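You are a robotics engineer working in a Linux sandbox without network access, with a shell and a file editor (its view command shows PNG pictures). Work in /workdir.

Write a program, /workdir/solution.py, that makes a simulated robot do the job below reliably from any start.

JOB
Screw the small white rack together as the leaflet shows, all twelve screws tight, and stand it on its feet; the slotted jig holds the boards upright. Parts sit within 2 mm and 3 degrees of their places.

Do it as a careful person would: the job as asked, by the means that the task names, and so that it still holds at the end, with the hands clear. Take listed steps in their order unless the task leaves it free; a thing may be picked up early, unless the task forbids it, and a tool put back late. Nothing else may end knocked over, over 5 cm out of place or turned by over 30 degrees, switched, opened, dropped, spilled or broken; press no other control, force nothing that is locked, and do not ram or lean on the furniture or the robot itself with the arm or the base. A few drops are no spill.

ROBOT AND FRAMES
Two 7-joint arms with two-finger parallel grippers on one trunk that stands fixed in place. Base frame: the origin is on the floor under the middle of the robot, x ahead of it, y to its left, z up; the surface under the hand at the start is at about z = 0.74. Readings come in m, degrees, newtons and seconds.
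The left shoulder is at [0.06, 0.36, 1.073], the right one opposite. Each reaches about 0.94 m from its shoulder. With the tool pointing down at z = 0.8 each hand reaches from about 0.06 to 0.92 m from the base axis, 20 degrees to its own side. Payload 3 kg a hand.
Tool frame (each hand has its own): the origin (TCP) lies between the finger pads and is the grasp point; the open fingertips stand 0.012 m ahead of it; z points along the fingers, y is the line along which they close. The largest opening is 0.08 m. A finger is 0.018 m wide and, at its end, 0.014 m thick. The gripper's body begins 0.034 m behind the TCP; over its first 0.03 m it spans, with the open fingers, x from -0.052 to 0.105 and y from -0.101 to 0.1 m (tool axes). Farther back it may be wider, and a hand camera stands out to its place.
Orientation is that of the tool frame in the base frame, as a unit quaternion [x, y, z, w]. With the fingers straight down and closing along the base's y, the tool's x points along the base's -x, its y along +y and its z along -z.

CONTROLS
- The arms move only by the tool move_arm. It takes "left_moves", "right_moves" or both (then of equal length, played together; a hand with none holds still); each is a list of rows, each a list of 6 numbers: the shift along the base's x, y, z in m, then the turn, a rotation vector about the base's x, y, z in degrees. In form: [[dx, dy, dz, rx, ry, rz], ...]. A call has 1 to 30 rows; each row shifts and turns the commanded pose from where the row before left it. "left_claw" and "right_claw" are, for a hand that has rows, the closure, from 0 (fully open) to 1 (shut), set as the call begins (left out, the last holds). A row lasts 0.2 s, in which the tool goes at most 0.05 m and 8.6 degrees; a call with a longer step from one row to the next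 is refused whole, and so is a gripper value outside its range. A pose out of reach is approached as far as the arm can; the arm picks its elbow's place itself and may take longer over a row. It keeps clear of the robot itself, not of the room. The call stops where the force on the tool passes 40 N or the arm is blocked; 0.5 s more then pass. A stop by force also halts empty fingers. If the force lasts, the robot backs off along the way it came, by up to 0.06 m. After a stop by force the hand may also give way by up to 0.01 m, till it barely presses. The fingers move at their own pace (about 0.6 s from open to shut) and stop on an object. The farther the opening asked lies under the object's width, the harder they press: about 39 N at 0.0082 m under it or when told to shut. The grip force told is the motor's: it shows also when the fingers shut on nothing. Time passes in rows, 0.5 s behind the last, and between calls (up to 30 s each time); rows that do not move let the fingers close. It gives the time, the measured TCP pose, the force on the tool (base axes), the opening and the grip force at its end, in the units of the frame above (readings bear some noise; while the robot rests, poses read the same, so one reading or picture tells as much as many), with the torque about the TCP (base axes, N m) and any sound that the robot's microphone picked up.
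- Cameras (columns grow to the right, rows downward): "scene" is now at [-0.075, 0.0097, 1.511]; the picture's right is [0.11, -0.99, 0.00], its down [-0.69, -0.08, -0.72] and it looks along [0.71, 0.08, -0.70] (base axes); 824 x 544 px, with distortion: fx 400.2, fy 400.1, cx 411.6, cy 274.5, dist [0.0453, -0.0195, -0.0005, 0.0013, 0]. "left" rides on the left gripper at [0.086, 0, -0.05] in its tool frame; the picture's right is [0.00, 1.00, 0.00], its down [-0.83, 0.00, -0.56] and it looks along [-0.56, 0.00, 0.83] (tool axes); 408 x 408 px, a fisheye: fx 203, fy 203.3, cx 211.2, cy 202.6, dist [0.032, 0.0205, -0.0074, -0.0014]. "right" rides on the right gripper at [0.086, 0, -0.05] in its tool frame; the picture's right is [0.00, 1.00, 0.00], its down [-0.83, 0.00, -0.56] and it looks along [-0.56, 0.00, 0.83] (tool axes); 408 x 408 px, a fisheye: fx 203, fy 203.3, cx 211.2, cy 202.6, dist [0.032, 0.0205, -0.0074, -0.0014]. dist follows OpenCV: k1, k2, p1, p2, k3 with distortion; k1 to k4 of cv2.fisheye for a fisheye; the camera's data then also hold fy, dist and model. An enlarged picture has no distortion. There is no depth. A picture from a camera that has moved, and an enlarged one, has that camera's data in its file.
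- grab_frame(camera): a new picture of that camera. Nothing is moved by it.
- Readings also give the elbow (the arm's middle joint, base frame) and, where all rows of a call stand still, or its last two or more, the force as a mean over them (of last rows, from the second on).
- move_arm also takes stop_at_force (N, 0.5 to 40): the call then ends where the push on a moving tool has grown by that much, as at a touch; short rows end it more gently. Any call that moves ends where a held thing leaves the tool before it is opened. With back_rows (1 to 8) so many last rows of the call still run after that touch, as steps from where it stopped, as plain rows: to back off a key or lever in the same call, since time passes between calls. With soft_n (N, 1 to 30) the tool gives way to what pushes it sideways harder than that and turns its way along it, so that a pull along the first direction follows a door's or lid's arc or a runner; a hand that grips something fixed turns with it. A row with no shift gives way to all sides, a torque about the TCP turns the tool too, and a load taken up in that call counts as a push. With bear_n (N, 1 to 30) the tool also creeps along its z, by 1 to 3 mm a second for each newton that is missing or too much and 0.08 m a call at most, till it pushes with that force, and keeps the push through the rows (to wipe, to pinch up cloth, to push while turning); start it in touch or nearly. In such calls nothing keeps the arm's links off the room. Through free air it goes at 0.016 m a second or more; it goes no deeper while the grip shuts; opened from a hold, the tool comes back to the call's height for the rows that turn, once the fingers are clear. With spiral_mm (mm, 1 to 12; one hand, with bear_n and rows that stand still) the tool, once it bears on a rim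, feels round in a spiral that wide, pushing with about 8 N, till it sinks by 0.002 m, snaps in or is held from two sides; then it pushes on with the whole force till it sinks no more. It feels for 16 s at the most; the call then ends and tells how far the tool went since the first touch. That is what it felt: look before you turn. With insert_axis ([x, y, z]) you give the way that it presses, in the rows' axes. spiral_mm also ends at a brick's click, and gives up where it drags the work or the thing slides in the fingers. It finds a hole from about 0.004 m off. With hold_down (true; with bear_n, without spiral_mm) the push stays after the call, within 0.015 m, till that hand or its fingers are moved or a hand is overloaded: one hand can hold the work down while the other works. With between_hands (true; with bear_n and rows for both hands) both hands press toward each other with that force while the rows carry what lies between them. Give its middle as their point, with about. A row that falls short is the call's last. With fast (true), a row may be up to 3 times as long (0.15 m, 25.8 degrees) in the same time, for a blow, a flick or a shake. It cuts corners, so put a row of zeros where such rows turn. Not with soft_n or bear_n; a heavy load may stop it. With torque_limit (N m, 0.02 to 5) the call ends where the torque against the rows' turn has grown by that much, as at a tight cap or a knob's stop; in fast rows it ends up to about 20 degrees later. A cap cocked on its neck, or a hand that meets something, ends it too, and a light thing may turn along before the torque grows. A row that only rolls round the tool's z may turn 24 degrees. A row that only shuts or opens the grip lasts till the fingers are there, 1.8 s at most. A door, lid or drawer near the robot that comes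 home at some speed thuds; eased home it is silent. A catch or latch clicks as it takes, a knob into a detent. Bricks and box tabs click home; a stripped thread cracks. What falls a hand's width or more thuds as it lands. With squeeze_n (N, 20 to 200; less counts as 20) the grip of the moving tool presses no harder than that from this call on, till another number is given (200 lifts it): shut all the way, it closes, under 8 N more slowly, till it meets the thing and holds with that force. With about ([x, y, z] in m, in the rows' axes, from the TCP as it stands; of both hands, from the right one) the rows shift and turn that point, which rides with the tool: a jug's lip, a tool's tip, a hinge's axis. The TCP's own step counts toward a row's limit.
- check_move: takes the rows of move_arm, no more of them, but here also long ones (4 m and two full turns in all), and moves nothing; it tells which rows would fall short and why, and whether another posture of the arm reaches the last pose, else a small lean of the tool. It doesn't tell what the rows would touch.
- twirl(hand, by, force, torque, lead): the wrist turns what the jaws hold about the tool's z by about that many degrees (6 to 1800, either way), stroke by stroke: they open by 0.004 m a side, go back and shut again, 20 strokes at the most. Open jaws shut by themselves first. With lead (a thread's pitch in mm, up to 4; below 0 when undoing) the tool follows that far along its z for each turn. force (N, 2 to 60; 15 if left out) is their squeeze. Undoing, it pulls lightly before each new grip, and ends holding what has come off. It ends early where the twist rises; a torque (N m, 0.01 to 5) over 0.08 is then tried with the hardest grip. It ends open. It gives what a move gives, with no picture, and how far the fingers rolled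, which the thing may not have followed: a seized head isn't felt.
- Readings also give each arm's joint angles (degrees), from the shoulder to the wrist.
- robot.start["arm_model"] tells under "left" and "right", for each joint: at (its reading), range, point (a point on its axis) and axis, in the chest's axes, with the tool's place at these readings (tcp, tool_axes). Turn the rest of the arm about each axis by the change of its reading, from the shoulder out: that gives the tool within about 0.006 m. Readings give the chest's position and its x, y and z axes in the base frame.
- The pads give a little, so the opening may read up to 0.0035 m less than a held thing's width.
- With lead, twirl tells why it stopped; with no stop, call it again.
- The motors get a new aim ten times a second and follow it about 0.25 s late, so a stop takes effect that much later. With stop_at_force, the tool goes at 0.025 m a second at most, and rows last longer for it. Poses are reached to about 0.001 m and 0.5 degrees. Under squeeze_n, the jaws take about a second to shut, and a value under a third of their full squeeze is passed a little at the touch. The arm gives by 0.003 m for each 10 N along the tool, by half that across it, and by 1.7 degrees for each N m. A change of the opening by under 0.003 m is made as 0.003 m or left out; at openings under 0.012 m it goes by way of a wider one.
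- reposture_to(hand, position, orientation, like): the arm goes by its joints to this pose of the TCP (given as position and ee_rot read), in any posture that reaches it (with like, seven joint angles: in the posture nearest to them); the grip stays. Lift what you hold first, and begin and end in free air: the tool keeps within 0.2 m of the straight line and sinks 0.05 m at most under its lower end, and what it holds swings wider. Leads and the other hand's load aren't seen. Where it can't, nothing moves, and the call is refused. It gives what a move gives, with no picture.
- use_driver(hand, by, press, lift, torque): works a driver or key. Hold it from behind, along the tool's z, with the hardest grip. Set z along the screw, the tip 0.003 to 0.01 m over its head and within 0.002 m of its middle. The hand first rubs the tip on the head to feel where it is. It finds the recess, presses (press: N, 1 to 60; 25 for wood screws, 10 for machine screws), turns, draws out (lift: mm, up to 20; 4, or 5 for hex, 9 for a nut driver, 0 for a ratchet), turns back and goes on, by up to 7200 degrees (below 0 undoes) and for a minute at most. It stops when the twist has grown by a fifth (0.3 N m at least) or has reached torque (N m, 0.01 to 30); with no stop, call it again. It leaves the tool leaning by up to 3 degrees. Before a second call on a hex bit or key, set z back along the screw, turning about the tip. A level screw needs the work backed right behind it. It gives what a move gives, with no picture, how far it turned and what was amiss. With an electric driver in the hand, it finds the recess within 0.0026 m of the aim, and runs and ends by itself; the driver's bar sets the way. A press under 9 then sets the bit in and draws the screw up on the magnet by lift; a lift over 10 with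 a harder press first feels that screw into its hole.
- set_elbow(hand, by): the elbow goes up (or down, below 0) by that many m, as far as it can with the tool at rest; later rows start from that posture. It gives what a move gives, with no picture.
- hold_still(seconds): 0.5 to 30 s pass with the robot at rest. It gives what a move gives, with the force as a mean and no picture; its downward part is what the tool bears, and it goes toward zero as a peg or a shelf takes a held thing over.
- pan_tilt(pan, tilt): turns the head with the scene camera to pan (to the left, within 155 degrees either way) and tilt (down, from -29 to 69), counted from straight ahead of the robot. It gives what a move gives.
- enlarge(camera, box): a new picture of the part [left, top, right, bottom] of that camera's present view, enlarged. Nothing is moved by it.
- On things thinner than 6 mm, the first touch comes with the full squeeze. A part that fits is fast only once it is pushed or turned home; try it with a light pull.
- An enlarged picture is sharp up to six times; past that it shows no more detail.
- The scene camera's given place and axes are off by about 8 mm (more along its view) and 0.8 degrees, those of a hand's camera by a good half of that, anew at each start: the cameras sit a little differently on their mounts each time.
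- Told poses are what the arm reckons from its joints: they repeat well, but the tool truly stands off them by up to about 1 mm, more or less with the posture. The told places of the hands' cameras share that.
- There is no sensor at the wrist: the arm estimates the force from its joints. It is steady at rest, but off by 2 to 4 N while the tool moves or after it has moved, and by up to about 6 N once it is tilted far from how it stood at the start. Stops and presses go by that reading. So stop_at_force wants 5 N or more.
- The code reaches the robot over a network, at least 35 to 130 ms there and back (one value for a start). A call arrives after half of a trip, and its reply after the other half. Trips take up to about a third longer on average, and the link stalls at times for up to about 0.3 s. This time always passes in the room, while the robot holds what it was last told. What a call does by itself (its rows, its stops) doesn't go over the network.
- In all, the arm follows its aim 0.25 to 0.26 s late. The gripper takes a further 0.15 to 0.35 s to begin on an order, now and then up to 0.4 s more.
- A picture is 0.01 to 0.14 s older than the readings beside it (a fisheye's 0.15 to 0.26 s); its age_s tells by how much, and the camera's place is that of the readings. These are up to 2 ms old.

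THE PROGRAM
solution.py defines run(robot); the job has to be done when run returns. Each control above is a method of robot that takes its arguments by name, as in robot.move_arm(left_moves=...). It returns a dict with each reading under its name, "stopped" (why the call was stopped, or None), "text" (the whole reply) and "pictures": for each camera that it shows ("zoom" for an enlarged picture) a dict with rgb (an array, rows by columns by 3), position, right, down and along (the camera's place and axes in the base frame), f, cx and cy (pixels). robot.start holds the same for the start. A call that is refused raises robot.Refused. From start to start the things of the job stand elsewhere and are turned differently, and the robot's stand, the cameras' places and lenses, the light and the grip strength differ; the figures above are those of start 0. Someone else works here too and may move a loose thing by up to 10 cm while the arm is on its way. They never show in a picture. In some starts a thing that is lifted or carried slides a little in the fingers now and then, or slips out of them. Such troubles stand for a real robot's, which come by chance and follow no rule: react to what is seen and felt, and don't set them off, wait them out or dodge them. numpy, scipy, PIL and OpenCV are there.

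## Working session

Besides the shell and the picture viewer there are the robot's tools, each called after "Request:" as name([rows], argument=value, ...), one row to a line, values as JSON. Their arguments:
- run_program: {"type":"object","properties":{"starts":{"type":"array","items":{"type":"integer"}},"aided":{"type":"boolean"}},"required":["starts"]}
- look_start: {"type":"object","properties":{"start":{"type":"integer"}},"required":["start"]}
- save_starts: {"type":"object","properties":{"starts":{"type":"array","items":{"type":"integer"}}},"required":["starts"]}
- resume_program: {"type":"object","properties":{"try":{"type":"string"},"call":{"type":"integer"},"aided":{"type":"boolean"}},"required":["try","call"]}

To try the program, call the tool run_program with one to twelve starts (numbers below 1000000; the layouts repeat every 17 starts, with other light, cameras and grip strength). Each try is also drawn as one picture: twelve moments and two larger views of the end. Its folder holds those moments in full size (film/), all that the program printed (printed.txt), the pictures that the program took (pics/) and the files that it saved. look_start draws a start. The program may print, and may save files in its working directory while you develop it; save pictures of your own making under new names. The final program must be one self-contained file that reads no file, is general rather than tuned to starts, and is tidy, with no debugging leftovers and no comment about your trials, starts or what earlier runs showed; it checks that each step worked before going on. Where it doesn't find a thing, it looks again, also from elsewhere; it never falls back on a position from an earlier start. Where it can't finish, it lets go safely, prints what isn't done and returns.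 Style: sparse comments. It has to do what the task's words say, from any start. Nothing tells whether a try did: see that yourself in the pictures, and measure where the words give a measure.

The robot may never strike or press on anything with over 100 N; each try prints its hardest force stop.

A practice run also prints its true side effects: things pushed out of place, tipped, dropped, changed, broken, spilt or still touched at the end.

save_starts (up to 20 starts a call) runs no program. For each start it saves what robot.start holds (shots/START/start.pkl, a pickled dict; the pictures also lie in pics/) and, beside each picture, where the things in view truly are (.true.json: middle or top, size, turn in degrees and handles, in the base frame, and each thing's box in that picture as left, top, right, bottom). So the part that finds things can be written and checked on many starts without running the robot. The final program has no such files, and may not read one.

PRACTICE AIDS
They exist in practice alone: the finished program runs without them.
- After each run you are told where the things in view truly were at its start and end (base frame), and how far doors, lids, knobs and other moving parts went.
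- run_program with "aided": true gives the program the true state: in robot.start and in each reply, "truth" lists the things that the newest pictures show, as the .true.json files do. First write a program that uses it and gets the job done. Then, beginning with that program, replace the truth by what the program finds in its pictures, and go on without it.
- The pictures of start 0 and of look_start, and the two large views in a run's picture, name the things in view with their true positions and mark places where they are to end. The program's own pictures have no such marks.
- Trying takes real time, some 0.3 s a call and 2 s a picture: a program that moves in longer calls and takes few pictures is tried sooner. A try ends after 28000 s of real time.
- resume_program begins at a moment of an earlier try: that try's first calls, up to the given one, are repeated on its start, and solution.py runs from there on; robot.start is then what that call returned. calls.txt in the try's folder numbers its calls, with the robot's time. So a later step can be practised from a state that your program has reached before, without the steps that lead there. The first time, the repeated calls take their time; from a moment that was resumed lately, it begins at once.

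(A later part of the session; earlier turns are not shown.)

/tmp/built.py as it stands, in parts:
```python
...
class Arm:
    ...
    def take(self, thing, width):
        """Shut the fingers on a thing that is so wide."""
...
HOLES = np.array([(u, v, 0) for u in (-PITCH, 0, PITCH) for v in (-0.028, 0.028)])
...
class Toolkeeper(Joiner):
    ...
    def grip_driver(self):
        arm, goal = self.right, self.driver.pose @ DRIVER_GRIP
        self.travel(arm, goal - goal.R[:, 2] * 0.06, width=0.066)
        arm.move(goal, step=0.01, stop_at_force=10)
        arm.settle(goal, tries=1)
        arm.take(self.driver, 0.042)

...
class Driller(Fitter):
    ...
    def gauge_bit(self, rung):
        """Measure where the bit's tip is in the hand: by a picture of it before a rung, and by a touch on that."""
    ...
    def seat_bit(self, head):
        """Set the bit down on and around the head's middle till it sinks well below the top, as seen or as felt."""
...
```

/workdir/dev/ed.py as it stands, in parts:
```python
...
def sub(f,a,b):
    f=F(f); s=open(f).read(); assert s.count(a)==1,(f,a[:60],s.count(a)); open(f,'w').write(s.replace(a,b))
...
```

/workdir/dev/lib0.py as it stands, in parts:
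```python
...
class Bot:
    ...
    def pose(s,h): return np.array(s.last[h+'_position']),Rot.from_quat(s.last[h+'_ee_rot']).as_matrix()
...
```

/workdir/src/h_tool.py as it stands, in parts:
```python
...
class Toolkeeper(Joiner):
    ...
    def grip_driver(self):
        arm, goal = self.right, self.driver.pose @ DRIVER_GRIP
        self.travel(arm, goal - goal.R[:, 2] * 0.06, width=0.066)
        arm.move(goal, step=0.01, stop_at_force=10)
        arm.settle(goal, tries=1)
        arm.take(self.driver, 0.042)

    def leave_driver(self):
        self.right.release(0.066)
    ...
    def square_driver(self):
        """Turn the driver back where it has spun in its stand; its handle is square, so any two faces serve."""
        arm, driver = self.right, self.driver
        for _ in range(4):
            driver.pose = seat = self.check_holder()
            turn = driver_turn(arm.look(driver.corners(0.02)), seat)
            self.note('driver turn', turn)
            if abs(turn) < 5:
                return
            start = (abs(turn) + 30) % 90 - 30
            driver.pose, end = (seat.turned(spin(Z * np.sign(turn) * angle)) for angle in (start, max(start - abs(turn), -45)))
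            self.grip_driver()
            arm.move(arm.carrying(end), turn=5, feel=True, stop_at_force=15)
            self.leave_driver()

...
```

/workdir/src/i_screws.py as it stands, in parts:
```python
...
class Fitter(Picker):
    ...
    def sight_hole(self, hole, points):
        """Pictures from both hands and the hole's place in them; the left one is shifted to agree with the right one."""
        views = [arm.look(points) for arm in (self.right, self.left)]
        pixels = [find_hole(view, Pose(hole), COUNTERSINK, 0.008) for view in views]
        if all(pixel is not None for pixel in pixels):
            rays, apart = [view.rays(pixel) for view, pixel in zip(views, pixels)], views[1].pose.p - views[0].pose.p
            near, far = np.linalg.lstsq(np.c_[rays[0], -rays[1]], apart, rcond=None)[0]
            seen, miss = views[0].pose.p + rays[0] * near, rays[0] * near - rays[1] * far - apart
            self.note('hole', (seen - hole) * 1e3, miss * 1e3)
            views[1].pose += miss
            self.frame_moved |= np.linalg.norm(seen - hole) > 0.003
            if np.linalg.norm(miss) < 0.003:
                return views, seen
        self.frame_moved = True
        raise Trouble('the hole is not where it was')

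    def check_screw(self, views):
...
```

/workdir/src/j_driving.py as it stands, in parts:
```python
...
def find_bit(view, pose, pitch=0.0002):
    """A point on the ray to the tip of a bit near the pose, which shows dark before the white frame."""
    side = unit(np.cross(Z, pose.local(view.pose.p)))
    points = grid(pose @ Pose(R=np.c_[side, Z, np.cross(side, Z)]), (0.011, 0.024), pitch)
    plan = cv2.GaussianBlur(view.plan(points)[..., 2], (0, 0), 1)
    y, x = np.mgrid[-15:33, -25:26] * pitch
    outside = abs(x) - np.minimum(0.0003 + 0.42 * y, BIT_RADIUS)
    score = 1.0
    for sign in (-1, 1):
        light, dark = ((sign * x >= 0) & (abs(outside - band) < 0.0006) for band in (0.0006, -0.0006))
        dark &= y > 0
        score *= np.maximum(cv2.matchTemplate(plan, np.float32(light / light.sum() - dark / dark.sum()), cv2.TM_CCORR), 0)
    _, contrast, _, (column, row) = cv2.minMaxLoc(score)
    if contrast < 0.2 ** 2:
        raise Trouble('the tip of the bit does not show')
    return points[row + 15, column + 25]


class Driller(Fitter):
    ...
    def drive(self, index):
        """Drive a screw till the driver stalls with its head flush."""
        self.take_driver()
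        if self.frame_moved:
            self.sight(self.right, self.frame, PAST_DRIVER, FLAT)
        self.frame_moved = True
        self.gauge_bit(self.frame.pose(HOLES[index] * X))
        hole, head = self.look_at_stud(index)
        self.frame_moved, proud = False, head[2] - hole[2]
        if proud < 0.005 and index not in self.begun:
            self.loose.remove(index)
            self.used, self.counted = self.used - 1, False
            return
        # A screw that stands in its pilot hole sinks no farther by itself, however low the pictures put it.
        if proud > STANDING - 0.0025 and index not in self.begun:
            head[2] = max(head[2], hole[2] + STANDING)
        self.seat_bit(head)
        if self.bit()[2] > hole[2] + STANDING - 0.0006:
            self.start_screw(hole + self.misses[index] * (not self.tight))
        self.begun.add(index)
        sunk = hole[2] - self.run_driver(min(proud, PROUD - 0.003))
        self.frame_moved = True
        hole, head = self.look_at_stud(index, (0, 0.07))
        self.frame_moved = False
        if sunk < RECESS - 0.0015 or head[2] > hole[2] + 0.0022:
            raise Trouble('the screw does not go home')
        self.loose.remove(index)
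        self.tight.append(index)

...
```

```bash
cd /workdir; cat > /tmp/p.py <<'E'
exec(open('/workdir/dev/ed.py').read())
sub('j_d',"""    plan = cv2.GaussianBlur(view.plan(points)[..., 2], (0, 0), 1)
""","""    plan = cv2.GaussianBlur(view.plan(points)[..., 2], (0, 0), 1)
    plan = np.maximum(plan, np.percentile(plan, 90) - 0.85)
""")
sub('j_d',"""        self.frame_moved = True
        self.gauge_bit(self.frame.pose(HOLES[index] * X))
""","""        self.frame_moved, self.right.grip = True, self.proven_grip
        self.gauge_bit(self.frame.pose(HOLES[index] * X))
""")
sub('j_d',"""        self.seat_bit(head)
        if self.bit""","""        self.seat_bit(head)
        self.proven_grip = self.right.grip
        if self.bit""")
sub('h_t',"""            self.grip_driver()
        if (rise""","""            self.grip_driver()
            self.proven_grip = arm.grip
        if (rise""")
E
python3 /tmp/p.py; cat src/i_screws.py
```

```text
# ---------------------------------------------------------------- handling screws

HEAD = np.array([0, 0, -0.0006])
PROUD = SCREW_LENGTH - THICK
CARRY_TILT, HOVER, APEX, SWEEP, FAIR = 25, 0.03, 0.053, 0.032, 8
LANES = [(x, y, BLOCK) for ys in ((0.012, -0.05), (-0.019, -0.078)) for x in (-0.079, -0.122, -0.036) for y in ys]
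LANDINGS = [(0, 0.008, 0.008), (1, 0.021, 0.008), (3, 0.006, 0.006), (3, 0.024, 0.006)]
STUD = Boxes([(-0.005, 0.005), (-0.005, 0.005), (0, PROUD)])
RACK_SPACE = Boxes([(-0.075, 0.07), (-0.16, 0.19), (-JIG_HEIGHT, 0.16)])


def tiles(arm, pose, half, size=0.19):
    """Close pictures that cover a rectangle."""
    xs, ys = (np.linspace(-h, h, 1 + int(np.ceil(2 * h / size))) for h in half)
    return [arm.look(pose(rectangle(x, y)[:, 0]), 6) for x in zip(xs, xs[1:]) for y in zip(ys, ys[1:])]


def stands(screw):
    return screw.R[2, 2] > 0.9


def lying(head, yaw):
    return Pose(head, spin(Z * yaw) @ spin(-Y * 90))


def rolled(screw, degrees):
    """A lying screw rolls like a cone, round a point beyond its tip."""
    return screw.turned(spin(Z * degrees), screw(-Z * APEX))


def pinches(screw, holder, direct, boxes, limit):
    """Tool poses that take a screw, as (cost, pose, opening), the best first.

    The fingertips stand on a floor, and the pads swing a lying screw into line as they shut.
    A direct pinch is one by the head, with the tip pointing away from the camera."""
    way = heading(-screw.R[:, 2])
    if stands(screw):
        return [(abs(yaw) / 90, Pose.holding(Z * 0.005, screw(HEAD), attitude(yaw, tilt)), 0.015)
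                for yaw in sorted(range(-90, 91, 15), key=abs) for tilt in (20, 15)]
    spine = screw(np.linspace(HEAD, TIP, 31))
    radii = np.interp(np.arange(31), [0, 3], [HEAD_RADIUS, SHANK_RADIUS])
    found = []
    for yaw, tilt in itertools.product(way + np.arange(-12, 13, 6) if direct else holder.yaw + np.arange(0, 360, 7.5),
                                       (0, 5, -6, 8, 12, -12, 15, 25, -35, -45)):
        R, slope, skew = attitude(yaw, tilt), np.sin(np.radians(tilt)), abs(wrap(yaw - way, 180))
        slant = min(skew / (12 if direct else 35), 1.8) ** 2 + (tilt / 14) ** 2
        if slant > limit or HAND.at(Pose.holding(Z * 0.008, spine[12], R)).gap(boxes) < -0.016:
            continue
        along, y, _ = (spine @ attitude(yaw)).T
        for k, offset in itertools.product([0] if direct else [0, 10, 17, 23], (0, -0.003, 0.003, -0.0055, 0.0055, -0.0075, 0.0075)):
            x = along - along[k] + offset
            between = np.nonzero(abs(x) < 0.0105 + radii)[0]
            for floor in holder.p[2] + np.array([0, PLATE, BLOCK]):
                bites = spine[:, 2] - floor - 0.009 * abs(slope) + np.clip(x, -0.009, 0.009) * slope
                if not (0.002 if direct else 0.0005) < bites[k] < 0.012:
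                    continue
                low, high = (y - radii)[between].min(), (y + radii)[between].max()
                # A screw that swings far slides off the pads, and one held by its ends may shoot out.
                outermost = abs(x[[0, -1]]).max()
                risk = (5 + max(0, outermost - 0.006) / 0.0007 if outermost < 0.012 else
                        max(0, (skew - 60) / 7 + x[0] * np.sign(x[-1] - x[0]) / 0.0014) * (k == 0))
                cost = (slant + risk + (offset / 0.004) ** 2 + 2.5 * (k > 0) + max(0, 2 - bites[k] / 0.001)
                        + skew / 45 * np.clip(1 - bites[between[[0, -1]]].min() / 0.0007, 0, 3))
                pad = np.array([offset, y[k] - (low + high) / 2, FINGERTIP - bites[k]])
                found.append((cost, Pose.holding(pad, spine[k], R), max(high - low + 0.005, 0.013)))
    return sorted(found, key=lambda pinch: pinch[0])


class Picker(Toolkeeper):
    """Finds the screws and picks them up."""

    def __init__(self, robot):
        super().__init__(robot)
        self.used, self.scans, self.sweeps, self.counted = 0, 0, 0, False
        self.failures, self.mirages, self.raked = [], [], []

    @property
    def screws(self):
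        return [thing for thing in self.things if thing.shape is SCREW]

    def obstacles(self, without=()):
        return sum((STUD.at(self.frame.pose @ Pose(HOLES[k])) for k in self.loose), super().obstacles(without))

    def floor_at(self, point):
        floor = self.table
        for thing in (self.holder, self.jig):
            boxes = thing.shape.solid
            under = (abs(thing.pose.local(point) - boxes.c) < boxes.h)[:, :2].all(1)
            floor = np.max(thing.pose.p[2] + (boxes.c + boxes.h)[under, 2], initial=floor)
        return floor

    def rest(self, pose, within=0.003):
        """A lying screw's pose with its ends put on the floor under them, where they nearly are."""
        ends = [end + Z * (gap if abs(gap := self.floor_at(end) + height - end[2]) < within else 0)
                for end, height in ((pose.p, HEAD_RADIUS), (pose(TIP), SHANK_RADIUS))]
        return screw_at(*ends)

    def failed_at(self, pose):
        return sum(np.linalg.norm(tool(Z * FINGERTIP) - pose(TIP / 3)) < 0.018 for tool in self.failures)

    def judge(self, views, guess, cover):
        """The pose of a screw that may lie near the guess, and how likely it is one; a real one rests on something."""
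        flat, best = self.rest(guess), (guess, 0)
        for start, free, less in ((flat, freedom(flat, (X, Y), [Z]), 0), (guess, FREE[:5], 0.035)):
            if best[1] < 0.93:
                pose, score = fit_screw(views, start, cover, free, crown=4)
                lift = min(end[2] - radius - self.floor_at(end) for end, radius in ((pose.p, HEAD_RADIUS), (pose(TIP), SHANK_RADIUS)))
                amiss = max(0, lift - 0.002, -0.003 - lift) + max(0, -0.0015 - SCREW.solid.at(pose).gap(self.holder.solid))
                best = max(best, (pose, score - less - 45 * amiss), key=lambda fit: fit[1])
        x, y, z = self.jig.pose.local(best[0](TIP / 2))
        in_slot = max(abs(x) / 0.055, abs(y) / 0.12, abs(wrap(y, PITCH)) / 0.011, abs(z) / 0.01) < 1
        return best[0], best[1] - in_slot - 0.1 * sum(overlap(best[0], mirage) > 0.3 for mirage in self.mirages)

    def count_screws(self, views, areas):
        """The screws that the views show, as (pose, how likely), no more than are left."""
        holder, cover = self.holder.pose, self.others(*self.screws).grown([0.0012, 0.0012, -0.001])
        found = [(Pose(head), 1) for head in holder(HOLDER.holes) + Z * (PLATE + SCREW_LENGTH - BLOCK)
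                 if head_shows(views, head, cover) > 0.75]
        guesses = [screw.pose for screw in self.screws if not stands(screw.pose)]
        guesses += [pose for area in areas for pose, _ in lying_screws(views, *area, cover)]
        fits = [self.judge(views, guess, cover) for guess in guesses if likeness(views, guess, cover) > 0.3]
        for pose, score in sorted(fits, key=lambda fit: 0.03 * self.failed_at(fit[0]) - fit[1]):
            if score > 0.72 and all(overlap(pose, other) < 0.5 for other, _ in found):
                found.append((self.rest(pose), score))
        return found[:2 * len(HOLES) - self.used]

    def scan_holder(self):
        """Find the holder and the screws that are not in the rack yet, each time from somewhat other places."""
        arm, holder, views = self.right, self.holder, []
        shift, self.scans = (0, 0.03, -0.03)[self.scans % 3], self.scans + 1
        self.park(self.left)
        for ahead, sideways in ((-0.14, 0.13), (0.03, 0.16), (0.04, 0.03), (0.01, -0.15), (-0.14, -0.13)):
            if self.take_stance(arm, holder.pose([ahead + shift, sideways - shift, 0]), (0, 15, -1, 0.31, 0)):
                views += tiles(arm, holder.pose @ Pose(-X * 0.025), (0.19, 0.18))
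        if not self.fit(holder, views, reach=0.008):
            self.sight(arm, holder, FROM_ABOVE)
            raise Trouble('the screw holder is not where it was')
        self.hand_driver.pose, self.driver.pose = holder.pose, holder.pose @ Pose(DRIVER_HOLE)
        areas = [(holder.pose([-0.04, 0, 0]), (0.2, 0.24)), *((holder.pose(Z * height), (0.15, 0.1)) for height in (PLATE, BLOCK))]
        found = self.count_screws(views, areas)
        if sum(score > 0.78 for _, score in found) < 2 * len(HOLES) - self.used:
            middle, beyond = self.work_place.at_height(self.table).p + X * 0.05, holder.pose.p - Y * 0.36
            for ahead, place in itertools.product((-0.1, 0.12), (middle + Y * 0.12, middle - Y * 0.15, beyond)):
                if self.take_stance(arm, place + [ahead, shift, 0], (0, 15, -1, 0.42, 0)):
                    views += tiles(arm, Pose(place + X * (ahead + 0.05)), (0.15, 0.18))
            found = self.count_screws(views, areas + [(middle, (0.17, 0.3)), (beyond, (0.22, 0.13)), (self.jig.pose.p, (0.07, 0.14))])
        self.things = [thing for thing in self.things if thing.shape is not SCREW] + [Thing(SCREW, pose) for pose, _ in found]
        self.note('screws', len(found), [(*holder.pose.local(p.p).round(3), round(heading(-p.R[:, 2])), round(s, 2)) for p, s in found])
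        self.counted, self.mirages = True, self.mirages if found else []

    def update_screws(self):
        """After a mishap, put down what the fingers still hold and count the screws anew."""
        arm = self.right
        if arm.held is self.driver:
            self.return_driver()
        if not self.counted:
            arm.held = None
            if arm.aim.p[2] < self.table + 0.06:
                arm.back_off(Z * 0.03, step=0.012)
            self.empty_fingers()
        if not self.counted or not self.screws:
            self.scan_holder()

    def plan_pinch(self, screw, direct, more=Boxes(), limit=40):
        """The cheapest pinch, where a tight place and each like pinch that has failed add to the cost; or None."""
        arm, walls = self.right, self.others(*self.screws) + more
        close = walls.near(screw.pose.p, 0.2)
        neighbours = sum((thing.solid for thing in self.screws if thing is not screw), Boxes())
        best, limit = None, min(limit, 3.5) if direct else limit
        for cost, pose, opening in pinches(screw.pose, self.holder.pose, direct, close, limit):
            if cost >= limit:
                break
            gap = fingers(opening).at(pose + Z * 0.003).gap(close)
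            if gap < 0.0003 or (gap := min(gap, HAND.at(pose).gap(close) - 0.0015)) < 0.0003:
                continue
            jaws = Boxes([(-0.009, 0.009), (-opening / 2 - 0.015, opening / 2 + 0.015), (0, FINGERTIP)]).at(pose)
            cost += max(0, 0.002 - gap) / 0.0007 + 4 * np.clip(1 - jaws.gap(neighbours) / 0.0015, 0, 2)
            cost += sum(1 + 5 * (distance < 0.004 and angle < 10) for distance, angle in map(pose.apart, self.failures)
                        if distance < 0.03)
            column = [pose.back(HOVER) + Z * z for z in np.arange(0, 0.2, 0.015)]
            if (cost < limit and sum((arm.hand(above, opening, False) for above in column), Boxes()).gap(walls) > 0.003
                    and self.room(arm, [pose + Z * 0.003, *column[::5]], walls, opening) > 0):
                best, limit = (cost, pose, opening), cost
        return best

    def spot(self, screw, half):
        """Measure a screw from where the hand is, searching so far around."""
        arm, pose, upright = self.right, screw.pose, stands(screw.pose)
        view = arm.look(screw.corners(half * np.array([1, 1, 0.7])))
        cover = self.others(screw).grown([0.001, 0.001, -0.0005]) + arm.hand(view.tool)
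        floor = np.r_[pose.p[:2], self.floor_at(pose(TIP / 3))]
        guesses = [(pose, 0.7)] + [(self.rest(other), 0) for other, _ in lying_screws([view], floor, half, cover) if not upright]
        fits = [fit_screw([view], guess, cover, freedom(guess, (X, Y), [] if upright else [Z]), unseen=unseen)
                for guess, unseen in guesses]
        fits = [fit for fit in fits if all(overlap(fit[0], other.pose) < 0.5 for other in self.screws if other is not screw)]
        found, score = max(fits, key=lambda fit: fit[1] - 5 * fit[0].apart(pose)[0], default=(pose, 0))
        self.note('spot', round(score, 2), (found.p - pose.p) * 1e3, round(heading(-found.R[:, 2]) - heading(-pose.R[:, 2])))
        if score < 0.5:
            self.mirages.append(pose)
            raise Trouble('the screw is not where it was')
        screw.pose = found

    def reach(self, goal, width=None, rest=0):
        """Travel with the right hand. The arm drifts in posture on its way, so it goes to a tight place by its joints."""
        arm = self.right
        joints = arm.links.easy(goal)
        if joints is not None and arm.links.boxes(joints).gap(self.obstacles()) < 0.04:
            with contextlib.suppress(Barred):
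                self.swing(arm, goal)
                arm.move(width=width)
                self.note('swung', arm.joints, joints)
        self.travel(arm, goal, width, 0.003, rest=rest)

    def pinch(self, screw, pose, opening):
        """Take the screw and lift it."""
        arm, before, upright = self.right, screw.pose, stands(screw.pose)
        self.counted = False
        self.failures.append(pose)
        self.note('pinch', (pose.local(before([[0, 0, 0], TIP])) * 1e3).round().tolist(), round(heading(-pose.R[:, 0])))
        up = Z if upright else -pose.R[:, 2]
        self.reach(pose + up * HOVER, opening, 2)
        self.spot(screw, 0.012)
        fitted = screw.pose
        if max(np.linalg.norm(fitted(end) - before(end)) for end in (HEAD, TIP / 2)) > 0.004:
            self.settled()
            raise Trouble('the screw has rolled')
        pose = pose + (fitted.p - before.p) * [1, 1, 0]
        arm.move(pose + up * 0.006, step=0.005, rest=2, stop_at_force=12)
        arm.settle(pose + up * 0.006, Z * FINGERTIP, 1)
        arm.move(arm.aim - up * (0.006 if upright else 0.011), step=0.003, feel=True, stop_at_force=6)
        self.note('down', (arm.told.p - pose.p) * 1e3)
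        self.pinching()
        tool = arm.told
        arm.back_off(up * (HOVER + 0.012 * upright), step=0.012)
        self.note('width', arm.width)
        if arm.width < SHUT:
            # The very tips may hold it all the same.
            arm.move(tool + up * 0.009, step=0.012, feel=True, stop_at_force=8)
            self.let_go_of_screw(opening)
            raise Trouble('the fingers missed the screw')
        depths = np.linspace(0, SCREW_LENGTH, 31)
        spine = tool.local(fitted(-Z * depths[:, None]))
        if arm.width > 0.012:
            k, way = 15, heading(-fitted.R[:, 2])
        else:
            k = 0 if arm.width > 0.0045 else abs(spine[:, 0]).argmin()
            way = heading(tool.R[:, 0] * np.sign(spine[-1, 0] - spine[0, 0]))
        held = tool(spine[k] * [1, 0, 1])
        screw.pose = Pose.flat(*held, heading(-tool.R[:, 0])) if upright else lying(held - level(way) * depths[k], way)
        arm.hold(screw, tool)

    def settled(self):
        """The last pinch has done no harm, and all screws are accounted for."""
        self.failures.pop()
        self.counted = True
< truncated lines 258-318 >
....p - self.right.links.shoulder))
        leans = [spin(np.cross(outward, Z) * lean) @ spin(Z * self.holder.pose.yaw) for lean in (0, 6, 12, 18)]
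        R = next((R for R in leans if self.right.links.easy(Pose(start.p + outward * 0.025 + Z * 0.1, R) @ DRIVER_GRIP)
                  is not None), leans[-1])
        for sign, (cost, depth, landing) in itertools.product((1, -1), LANDINGS):
            path, height = [], start(-Z * depth)[2] - 0.0022
            for angle, behind in [(0, landing)] + [(angle, 0.0046) for angle in range(6, 80, 6)]:
                end = rolled(start, sign * angle)
                bit = rolled(end, -sign * np.degrees(behind / (APEX - depth)))(-Z * depth)
                height = height if angle else max(height, self.floor_at(bit) + 0.0008)
                path.append(Pose(bit, R).at_height(height))
                if (gear.at(path[-1] + Z * 0.003).gap(walls) < 0 or SCREW.solid.at(end).gap(fences) < leeway
                        or self.right.links.easy(path[-1] @ DRIVER_GRIP) is None
                        or not angle and (DRIVER.solid.at(path[0]).gap(neighbours) < -0.001 or height > bit[2])):
                    break
                cost += 0.05 + 1.5 * (angle > 0 and SCREW.solid.at(end).gap(neighbours) < 0.001)
                if angle and angle % 12 == 0:
                    yield cost, list(path), self.rest(end, 0.1)
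        for turn, aside in itertools.product((-15, 15), (0, 0.001)):
            way = level(heading(-start.R[:, 2]) + turn)
            first = start.p + start.R[:, 2] * 0.007 + np.cross(Z, way) * aside * np.sign(turn) - Z * 0.0025
            path = [Pose(first + way * far, R) for far in np.arange(0, 0.045, 0.004)]
            if (floor > self.table + 0.004 and self.right.links.easy(path[-1] @ DRIVER_GRIP) is not None
                    and all(gear.at(pose + Z * 0.003).gap(walls) > -0.0005 for pose in path)):
                yield 14 + 500 * aside, path, self.rest(start + way * 0.025, 0.1)

    def plan_stroke(self, screw):
        """The stroke after which a screw is easiest to pinch, if that beats pinching it now."""
        plan = self.plan_pinch(screw, False)
        start, best, limit = screw.pose, None, plan[0] - 1 if plan else 60
        for cost, path, end in sorted(self.strokes(screw), key=lambda stroke: stroke[0]):
            screw.pose = end
            cost += 4 * sum(path[0].apart(done)[0] < 0.004 for done in self.raked)
            plan = self.plan_pinch(screw, False, limit=min(limit - cost, 20))
            nearer = np.subtract(*(np.linalg.norm(pose.p - self.right.links.shoulder) for pose in (start, end)))
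            cost += plan[0] if plan else 35 - nearer / 0.004 + 25 * (nearer < -0.012)
            if cost < limit:
                best, limit = (cost, path, end), cost
        screw.pose = start
        return best

    def rake(self, screws):
        """Roll screws out of corners with the driver's bit; tells whether any could be."""
        arm, paths = self.right, []
        for screw in screws:
            if not stands(screw.pose) and (stroke := self.plan_stroke(screw)):
                self.note('stroke', round(stroke[0], 1), len(stroke[1]), self.holder.pose.local(screw.pose.p).round(3))
                paths.append(stroke[1])
                screw.pose, self.counted = stroke[2], False
        if not paths:
            return False
        self.raked += [path[0] for path in paths]
        self.persist(self.take_driver)
        try:
            for path in paths:
                path = [arm.carrying(pose) for pose in path]
                self.reach(path[0] + Z * 0.03)
                arm.move(path[0] + Z * 0.008, step=0.012, rest=2)
                arm.settle(path[0] + Z * 0.008, arm.grip.p, 1)
                slip = arm.aim.p - path[0].p - Z * 0.008
                if not arm.move(arm.aim - Z * 0.008, step=0.003, feel=True, stop_at_force=6):
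                    self.note('raked', arm.move(*(Pose(pose.p + slip, arm.aim.R) for pose in path[1:]), step=0.002, feel=True, stop_at_force=8))
                arm.back_off(Z * 0.03, step=0.012)
        finally:
            self.persist(self.return_driver)
        return True

    def sweep(self, screws):
        """Shift the holder toward a screw that lies along its side, and back, which leaves a gap; tells whether it did."""
        arm, holder, boxes = self.right, self.holder.pose, self.others(self.holder)
        around = self.others(self.holder, self.driver, self.hand_driver, *self.screws)
        for screw in screws:
            x, y, z = holder.local(screw.pose([HEAD, TIP])).T
            shift = holder.R[:, 1] * np.sign(y[0]) * SWEEP
            beside = z.max() < PLATE and abs(x).min() < 0.14 and 0.085 < abs(y).max() < 0.103
            if not beside or HOLDER.solid.at(holder + shift * 1.3 + Z * 0.006).gap(around) < 0.001:
                continue
            for ahead, aside, tilt in itertools.product(np.arange(-0.016, -0.125, -0.008), (0, 0.015, -0.015, 0.03, -0.03), (8, 20)):
                R = attitude(0, tilt)
                pose = holder @ Pose.holding(Z * FINGERTIP, (ahead, aside, 0), R).at_height(BLOCK + reach_down(R))
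                if self.room(arm, [pose + Z * 0.025, pose], boxes, OPEN) > 0.003:
                    self.note('sweep', x, y, ahead, aside, tilt)
                    self.counted, self.sweeps = False, self.sweeps + 1
                    self.drag(arm, pose, pose + shift, pose + shift / 8)
                    return True
        return False

    def cheapest(self, screws, direct, limit):
        """The screw that is easiest to pinch, with the tool's pose and the opening; or None."""
        best = None
        for screw in sorted(screws, key=lambda screw: -screw.pose.p[2]):
            if limit > 0.5 and (plan := self.plan_pinch(screw, direct, limit=limit)):
                best, limit = (screw, *plan[1:]), plan[0]
        if best:
            self.note('cost', direct, round(limit, 1), self.holder.pose.local(best[0].pose.p).round(3))
        return best

    def free_up(self, screws, insist=True):
        """Move one of the screws, or one in their way, to a lane, or else roll them; tells whether anything was done."""
        near = [other for other in self.screws if other in screws or other.pose.p[2] < self.table + BLOCK
                and any(other.solid.gap(screw.solid) < 0.02 for screw in screws)]
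        plan = self.cheapest(screws, False, FAIR / 2) or self.cheapest(near, False, FAIR)
        if insist and not plan:
            if self.sweeps < 6 and self.sweep(screws) or len(self.raked) < 30 and self.rake(screws):
                return True
            plan = self.cheapest(screws, False, 25)
        if plan:
            self.pinch(*plan)
            self.put_aside(plan[0])
        return bool(plan)

    def gather_screws(self):
        """Take away the screws that the rack would keep the hand from."""
        rack = RACK_SPACE.at(self.work_place) + JIG.solid.at(self.jig_home or self.jig.pose)
        for _ in range(16):
            self.update_screws()
            awkward = [screw for screw in self.screws if self.holder.pose.local(screw.pose(TIP / 2))[1] > -0.02
                       and self.failed_at(screw.pose) < 5 and not self.plan_pinch(screw, True, rack)]
            if not self.free_up(awkward, self.jig_home is not None):
                break
        self.park(self.right)

    def pivot(self):
        """Swing the pinched screw upright by drawing it over an edge of the holder's block."""
        arm, holder, head, boxes = self.right, self.holder.pose, self.right.grip.p, self.obstacles()
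        for x, y, turn in ((-0.1375, -0.045, 0), (-0.1375, 0, 0), (-0.0925, -0.09, 90), (-0.1375, 0.045, 0)):
            edge, yaw = holder([x, y, BLOCK]), holder.yaw + turn
            path = [Pose.holding(head, edge - level(yaw) * back + Z * up, attitude(yaw, tilt)) for back, up, tilt in (
                (0.032, 0.008, -33), (0.022, 0.01, -33), (0.014, 0.017, -33), (0.002, 0.021, -33), (0.002, 0.021, CARRY_TILT))]
            if all(arm.hand(pose, load=False).gap(boxes) > 0.002 and (joints := arm.links.easy(pose)) is not None
                   and arm.links.boxes(joints).gap(boxes) > 0.002 for pose in path):
                break
        else:
            raise Trouble('no edge of the holder is free')
        self.reach(path[0] + Z * 0.025)
        arm.raise_elbow()
        arm.move(path[0], step=0.012)
        arm.move(*path[1:], step=0.004, turn=6, about=head)
        arm.move(arm.aim + Z * 0.025 - level(yaw) * 0.004, step=0.012)
        arm.grip = Pose(head, attitude(0, CARRY_TILT).T)
        self.note('pivoted', arm.joints)

    def take_screw(self):
        """Bring a screw upright into the right hand."""
        for _ in range(8):
            self.update_screws()
            if plan := self.cheapest(self.screws, True, 3.5):
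                screw, upright = plan[0], stands(plan[0].pose)
                laid_out = screw.pose.p[2] > self.table + BLOCK
                self.pinch(*plan)
                if (0.005 if laid_out else 0.0063) < self.right.width < 0.0085:
                    if not upright:
                        self.pivot()
                    return screw
                if upright:
                    raise Trouble('the screw is not held by its head')
                self.put_aside(screw)
            elif not self.free_up(self.screws):
                self.counted = False
                break
        raise Trouble('no screw is within reach')


# ---------------------------------------------------------------- setting screws

class Fitter(Picker):
    """Stands the screws in their holes."""

    def __init__(self, robot):
        super().__init__(robot)
        self.frame_moved, self.offered = False, False

    def watch(self, point):
        """Put the left camera where it sees the point from the side."""
        arm = self.left
        for yaw, tilt, distance in itertools.product((-80, -65), (35, 25, 45), (0.34, 0.42)):
            pose = viewpoint(point, yaw, tilt, 70 - tilt, distance)
            if self.room(arm, [pose], self.obstacles() + self.right.body(), OPEN) > 0.02:
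                if arm.aim.apart(pose)[0] > 0.005:
                    self.travel(arm, pose, OPEN, 0.015, rest=2)
                return
        raise Trouble('the left camera cannot get a side view')

    def sight_hole(self, hole, points):
        """Pictures from both hands and the hole's place in them; the left one is shifted to agree with the right one."""
        views = [arm.look(points) for arm in (self.right, self.left)]
        pixels = [find_hole(view, Pose(hole), COUNTERSINK, 0.008) for view in views]
        if all(pixel is not None for pixel in pixels):
            rays, apart = [view.rays(pixel) for view, pixel in zip(views, pixels)], views[1].pose.p - views[0].pose.p
            near, far = np.linalg.lstsq(np.c_[rays[0], -rays[1]], apart, rcond=None)[0]
            seen, miss = views[0].pose.p + rays[0] * near, rays[0] * near - rays[1] * far - apart
            self.note('hole', (seen - hole) * 1e3, miss * 1e3)
            views[1].pose += miss
            self.frame_moved |= np.linalg.norm(seen - hole) > 0.003
            if np.linalg.norm(miss) < 0.003:
                return views, seen
        self.frame_moved = True
        raise Trouble('the hole is not where it was')

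    def check_screw(self, views):
        """Measure how the screw hangs in the fingers."""
        arm, tool, best = self.right, views[0].tool, (None, 0)
        for lean, yaw in [(0, 0), *itertools.product((16, 32), range(0, 360, 45))]:
            if best[1] < 0.9:
                fit = fit_screw(views, (tool @ arm.grip).turned(spin(level(yaw) * lean)), arm.hand(tool, load=False),
                                reaches=(0.005, 0.0025, 0.0012, 0.0008), unseen=0.7, rim=0, crown=0)
                best = max(best, fit, key=lambda fit: fit[1])
        if best[1] < 0.7:
            raise Trouble('the screw is not in the fingers')
        self.note('in hand', round(best[1], 2), (best[0].p - (tool @ arm.grip).p) * 1e3, spin_of(best[0].R @ (tool @ arm.grip).R.T))
        arm.grip = tool.inverse() @ best[0]

    def occupied(self, hole):
        """Whether the left camera sees a screw standing in the hole."""
        view, pose = self.left.look(hole + STUD.grown(0.015).corners()), Pose(hole + Z * (PROUD - 0.002))
        return fit_screw([view], pose, self.frame.solid, freedom(pose, (X, Z), [Y]))[1] > 0.32

    def straighten(self, R, hole):
        """The attitude that holds the screw as upright as there is room for, and how deep it can then go."""
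        arm, boxes = self.right, self.obstacles()
        lean = spin_of(spin_between(R @ arm.grip.R[:, 2], Z))
        for left, depth in ((0, 0.013), (0, 0.01), (4, 0.009), (8, 0.008)):
            turned = spin(lean * max(0, 1 - left / (np.linalg.norm(lean) + 1e-9))) @ R
            pose = Pose.holding(arm.grip(TIP), hole - Z * depth, turned)
            if arm.hand(pose, 0.016, False).gap(boxes) > 0.001 and arm.links.easy(pose, 1) is not None:
                return turned, depth
        raise Trouble('the screw does not hang upright')

    def lower_screw(self, screw, hole):
        """Stand the held screw in the hole and let go of it."""
        arm = self.right
        self.travel(arm, self.upright_over(hole, SCREW_LENGTH + 0.02, 0.033), margin=0.005)
        arm.move(arm.aim - Z * 0.012, step=0.008, rest=2)
        for _ in range(3):
            views, hole = self.sight_hole(hole, np.vstack([screw.corners(0.005), hole - Z * 0.008]))
            self.check_screw(views)
            tip = arm.grip(TIP)
            R, deepest = self.straighten(views[0].tool.R, hole)
            arm.settle(Pose.holding(tip, hole + Z * 0.003, R), tip)
            self.offered = True
            arm.move(arm.aim - Z * (0.003 + deepest), step=0.003, feel=True, stop_at_force=7)
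            depth = hole[2] - arm.told(tip)[2]
            self.note('in', depth * 1e3, deepest)
            if depth > 0.65 * deepest:
                return self.let_go_of_screw(0.016)
            arm.back_off(Z * (depth + 0.008), step=0.005, rest=2)
        raise Trouble('the screw does not go into its hole')

    def set_screw(self, index):
        """See to it that a screw stands in a hole of the frame."""
        self.update_screws()
        if self.frame_moved:
            self.park(self.right)
            self.sight(self.left, self.frame, FROM_ABOVE, FLAT)
            self.frame_moved = False
        hole, rung = self.frame.pose([HOLES[index], HOLES[index] * X])
        self.watch(rung)
        if self.offered and self.occupied(hole):
            self.counted = False
        else:
            self.offered, screw = False, self.take_screw()
            self.watch(rung)
            self.lower_screw(screw, hole)
            self.things.remove(screw)
            self.settled()
        self.loose.append(index)
        self.used, self.offered = self.used + 1, False
```

```bash
cd /workdir; cat > /tmp/p.py <<'E'
exec(open('/workdir/dev/ed.py').read())
sub('h_t',"""            self.grip_driver()
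            self.proven_grip = arm.grip
""","""            self.grip_driver()
""")
sub('h_t',"""        arm.take(self.driver, 0.042)
""","""        arm.take(self.driver, 0.042)
        self.proven_grip = arm.grip
""")
E
python3 /tmp/p.py; sed -n 256,322p src/i_screws.py; grep -n "stroke\|raked\|CK\|trying\|stopped\|cost" runs/055_start94/notes.txt | cut -c1-120 | tail -110
```

```text
        self.failures.pop()
        self.counted = True

    def pinching(self):
        """Shut the fingers, and tell whether something is between them."""
        self.right.move(width=0, squeeze_n=20, feel=True)
        return self.right.width > SHUT

    def let_go_of_screw(self, width):
        self.right.release(width)
        self.right.back_off(Z * 0.03, step=0.012)
        if self.pinching():
            raise Trouble('the screw clings to a finger')

    def free_lane(self, R):
        """A place on the block for the pinched screw and the tool's pose; R is the attitude that points it ahead."""
        arm, holder, boxes = self.right, self.holder.pose, self.obstacles()
        head, width = arm.grip.p if arm.held else Z * FINGERTIP, arm.width + 0.009
        others = sum((screw.solid for screw in self.screws if screw is not arm.held), Boxes())
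        for turn, sway, lane in itertools.product((0, 180), (0.03, 0), LANES):
            place = lying(holder(lane) + Z * HEAD_RADIUS, holder.yaw + turn)
            turned = spin(Z * (holder.yaw + turn)) @ R
            pose = Pose.holding(head, place.p, turned).at_height(self.table + BLOCK + reach_down(turned))
            if (SCREW.solid.at(place).gap(others) > 0.008 and fingers(width).at(pose).gap(others) > 0.001
                    and self.room(arm, [pose + Z * z for z in (0.01, 0.03)], boxes, width, sway=sway) > 0.002):
                return self.rest(place), pose
        raise Trouble('there is no room for the screw on the holder')

    def empty_fingers(self):
        """Drop what the fingers hold on the block; a screw that clings to a pad is wiped off on it."""
        arm = self.right
        for tilt, lowest in ((-25, 0.016), (-30, -0.004), (25, -0.004)):
            if not self.pinching():
                return
            pose = self.free_lane(attitude(0, tilt))[1]
            self.reach(pose + Z * 0.04)
            arm.move(pose + Z * 0.016, step=0.012)
            arm.release(min(arm.width + 0.009, OPEN))
            arm.move(pose + Z * lowest, step=0.003, feel=True, stop_at_force=10)
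            arm.back_off(Z * 0.03, step=0.012)

    def put_aside(self, screw):
        """Lay the pinched screw where it can be pinched directly."""
        arm = self.right
        place, pose = self.free_lane(lying(0 * X, 0).R @ arm.grip.R.T)
        self.reach(pose + Z * 0.025)
        arm.move(pose + Z * 0.005, step=0.012)
        arm.move(pose - Z * 0.004, step=0.003, feel=True, stop_at_force=6)
        self.let_go_of_screw(arm.width + 0.009)
        screw.pose = place
        self.spot(screw, 0.03)
        self.note('laid')
        self.settled()

    def strokes(self, screw):
        """Ways to roll a screw or shove its head with the driver's bit, as (cost, the driver's path, the screw's pose then)."""
        walls, start = self.others(self.driver, *self.screws), screw.pose
        neighbours = sum((thing.solid for thing in self.screws if thing is not screw), Boxes())
        gear = DRIVER.solid + self.right.hand(DRIVER_GRIP, 0.042, load=False)
        floor = self.floor_at(start(TIP / 3))
        fences = walls[(walls.c + walls.h)[:, 2] > floor + 0.004]
        leeway = min(0.003, SCREW.solid.at(start).gap(fences) - 1e-4)
        outward = level(heading(start.p - self.right.links.shoulder))
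        leans = [spin(np.cross(outward, Z) * lean) @ spin(Z * self.holder.pose.yaw) for lean in (0, 6, 12, 18)]
        R = next((R for R in leans if self.right.links.easy(Pose(start.p + outward * 0.025 + Z * 0.1, R) @ DRIVER_GRIP)
                  is not None), leans[-1])
        for sign, (cost, depth, landing) in itertools.product((1, -1), LANDINGS):
191:1000.1 #683 the screw is not where it was; trying again
195:1011.2 #709 cost False 6.6 [0.012 0.049 0.012]
198:1039.8 #712 stopped in row 5 (right hand): the force on the tool changed by as much as was asked; the commanded pose
202:1076.0 #740 CK 6
237:1192.4 #844 CK 7
259:1254.0 #922 CK 8
261:1257.3 #923 cost True 0.5 [-0.07  -0.022  0.038]
264:1260.4 #925 the screw has rolled; trying again
265:1260.4 #925 cost True 0.0 [-0.067 -0.02   0.038]
274:1283.7 #947 cost True 0.0 [-0.086 -0.048  0.032]
285:1317.4 #974 cost True 0.0 [-0.118  0.011  0.032]
296:1351.4 #1000 cost True 0.0 [-0.077  0.012  0.032]
306:1389.0 #1027 cost True 0.0 [-0.042  0.013  0.032]
315:1422.5 #1051 cost True 1.8 [ 0.028 -0.116  0.006]
384:1726.9 #1290 down stopped in row 18 (right hand): the force on the tool changed by as much as was asked; the command
388:1731.5 #1295 CK 9
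397:1776.4 #1316 down stopped in row 8 (left hand): the force on the tool changed by as much as was asked; the commanded
398:1779.7 #1318 CK 10
429:1892.5 #1429 CK 11
431:1895.8 #1430 cost True 2.1 [ 0.045 -0.118  0.006]
440:1930.2 #1455 cost True 2.2 [-0.045 -0.104  0.006]
443:1935.1 #1457 the screw is not where it was; trying again
448:1975.1 #1488 cost True 2.0 [-0.156 -0.11   0.006]
457:2007.5 #1513 cost True 1.6 [-0.145 -0.116  0.006]
466:2038.6 #1536 cost True 3.4 [-0.045 -0.103  0.006]
469:2044.0 #1538 the screw is not where it was; trying again
474:2140.1 #1603 cost False 2.6 [ 0.006 -0.085  0.012]
477:2151.2 #1607 stopped in row 5 (right hand): the force on the tool changed by as much as was asked; the commanded pos
482:2248.2 #1670 cost False 3.9 [ 0.005 -0.084  0.012]
485:2254.2 #1673 stopped in row 5 (right hand): the force on the tool changed by as much as was asked; the commanded pos
489:2347.7 #1736 cost False 4.1 [-0.048 -0.103  0.006]
497:2376.4 #1753 cost True 0.0 [-0.081 -0.054  0.032]
508:2416.4 #1781 cost False 5.4 [ 0.005 -0.085  0.012]
516:2444.3 #1797 cost True 0.0 [-0.078 -0.051  0.032]
526:2481.4 #1822 stroke 12.8 5 [0.013 0.048 0.012]
531:2536.2 #1839 raked None
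542:2573.5 #1883 cost False 13.6 [0.027 0.032 0.012]
548:2620.9 #1897 the fingers missed the screw; trying again
552:2655.2 #1925 stroke 32.6 7 [0.038 0.028 0.012]
556:2706.5 #1940 raked None
559:2717.5 #1950 down stopped in row 5 (right hand): the force on the tool changed by as much as was asked; the commande
564:2760.0 #1981 stroke 35.3 3 [0.022 0.057 0.012]
568:2810.8 #1995 raked None
575:2841.8 #2034 stroke 35.0 3 [0.025 0.046 0.012]
579:2893.7 #2049 raked None
582:2907.8 #2059 down stopped in row 18 (right hand): the force on the tool changed by as much as was asked; the command
586:2925.4 #2088 stroke 36.2 3 [0.022 0.057 0.012]
590:2976.9 #2103 raked None
597:3008.7 #2142 stroke 35.3 3 [0.024 0.049 0.012]
601:3061.6 #2158 raked None
608:3093.0 #2197 stroke 34.9 3 [0.027 0.04  0.012]
612:3144.3 #2213 raked None
615:3158.1 #2223 down stopped in row 18 (right hand): the force on the tool changed by as much as was asked; the command
619:3175.5 #2252 stroke 36.4 3 [0.024 0.05  0.012]
623:3226.4 #2268 raked None
630:3256.9 #2306 stroke 11.0 3 [0.025 0.043 0.012]
634:3309.9 #2322 raked None
637:3323.8 #2332 down stopped in row 18 (right hand): the force on the tool changed by as much as was asked; the command
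638:3326.3 #2334 no screw is within reach; trying again
642:3361.8 #2362 stroke 34.8 3 [0.029 0.035 0.012]
646:3414.0 #2379 raked None
653:3448.2 #2419 stroke 36.6 3 [0.024 0.046 0.012]
657:3500.5 #2435 raked None
660:3515.9 #2446 down stopped in row 18 (right hand): the force on the tool changed by as much as was asked; the command
664:3533.2 #2475 stroke 36.8 3 [0.023 0.054 0.012]
668:3584.9 #2492 raked None
675:3613.8 #2529 stroke 36.7 3 [0.022 0.06  0.012]
679:3664.1 #2544 raked None
682:3674.2 #2553 down stopped in row 5 (right hand): the force on the tool changed by as much as was asked; the commande
687:3713.2 #2583 stroke 35.0 3 [0.021 0.069 0.012]
691:3766.2 #2599 raked None
694:3780.1 #2609 down stopped in row 18 (right hand): the force on the tool changed by as much as was asked; the command
698:3797.4 #2638 stroke 38.2 3 [0.024 0.056 0.012]
702:3849.6 #2654 raked None
705:3863.7 #2664 down stopped in row 18 (right hand): the force on the tool changed by as much as was asked; the command
709:3880.8 #2693 stroke 35.0 3 [0.023 0.061 0.012]
713:3932.9 #2708 raked None
720:3964.3 #2747 stroke 35.1 3 [0.019 0.072 0.012]
724:4017.3 #2763 raked None
728:4033.9 #2775 no screw is within reach; trying again
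732:4069.5 #2803 stroke 35.8 3 [0.023 0.061 0.012]
736:4121.6 #2818 raked None
743:4155.7 #2858 stroke 34.4 5 [0.029 0.052 0.012]
747:4208.6 #2873 raked None
754:4240.2 #2912 stroke 36.3 3 [0.019 0.071 0.012]
758:4292.8 #2928 raked None
761:4307.0 #2938 down stopped in row 18 (right hand): the force on the tool changed by as much as was asked; the command
765:4324.1 #2967 stroke 36.3 3 [0.021 0.064 0.012]
769:4374.2 #2982 raked None
776:4404.0 #3020 stroke 38.6 3 [0.023 0.056 0.012]
780:4455.1 #3036 raked None
787:4486.5 #3075 stroke 38.2 3 [0.025 0.05  0.012]
791:4539.1 #3091 raked None
798:4569.9 #3129 stroke 39.2 3 [0.023 0.056 0.012]
802:4622.6 #3145 raked None
809:4653.8 #3184 stroke 38.8 3 [0.02  0.066 0.012]
813:4706.0 #3200 raked None
816:4720.3 #3210 down stopped in row 18 (right hand): the force on the tool changed by as much as was asked; the command
817:4723.0 #3212 no screw is within reach; trying again
821:4758.6 #3239 stroke 37.8 3 [0.02  0.074 0.012]
825:4809.1 #3255 raked None
832:4843.3 #3295 no screw is within reach; trying again
836:4895.8 #3322 no screw is within reach; trying again
840:4935.1 #3350 no screw is within reach; trying again
847:4977.3 #3381 no screw is within reach; trying again
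855:5019.2 #3413 no screw is within reach; trying again
861:5060.8 #3443 no screw is within reach; trying again
867:5102.6 #3473 no screw is within reach; trying again
876:5147.3 #3507 no screw is within reach; trying again
883:5190.0 #3539 no screw is within reach; trying again
```

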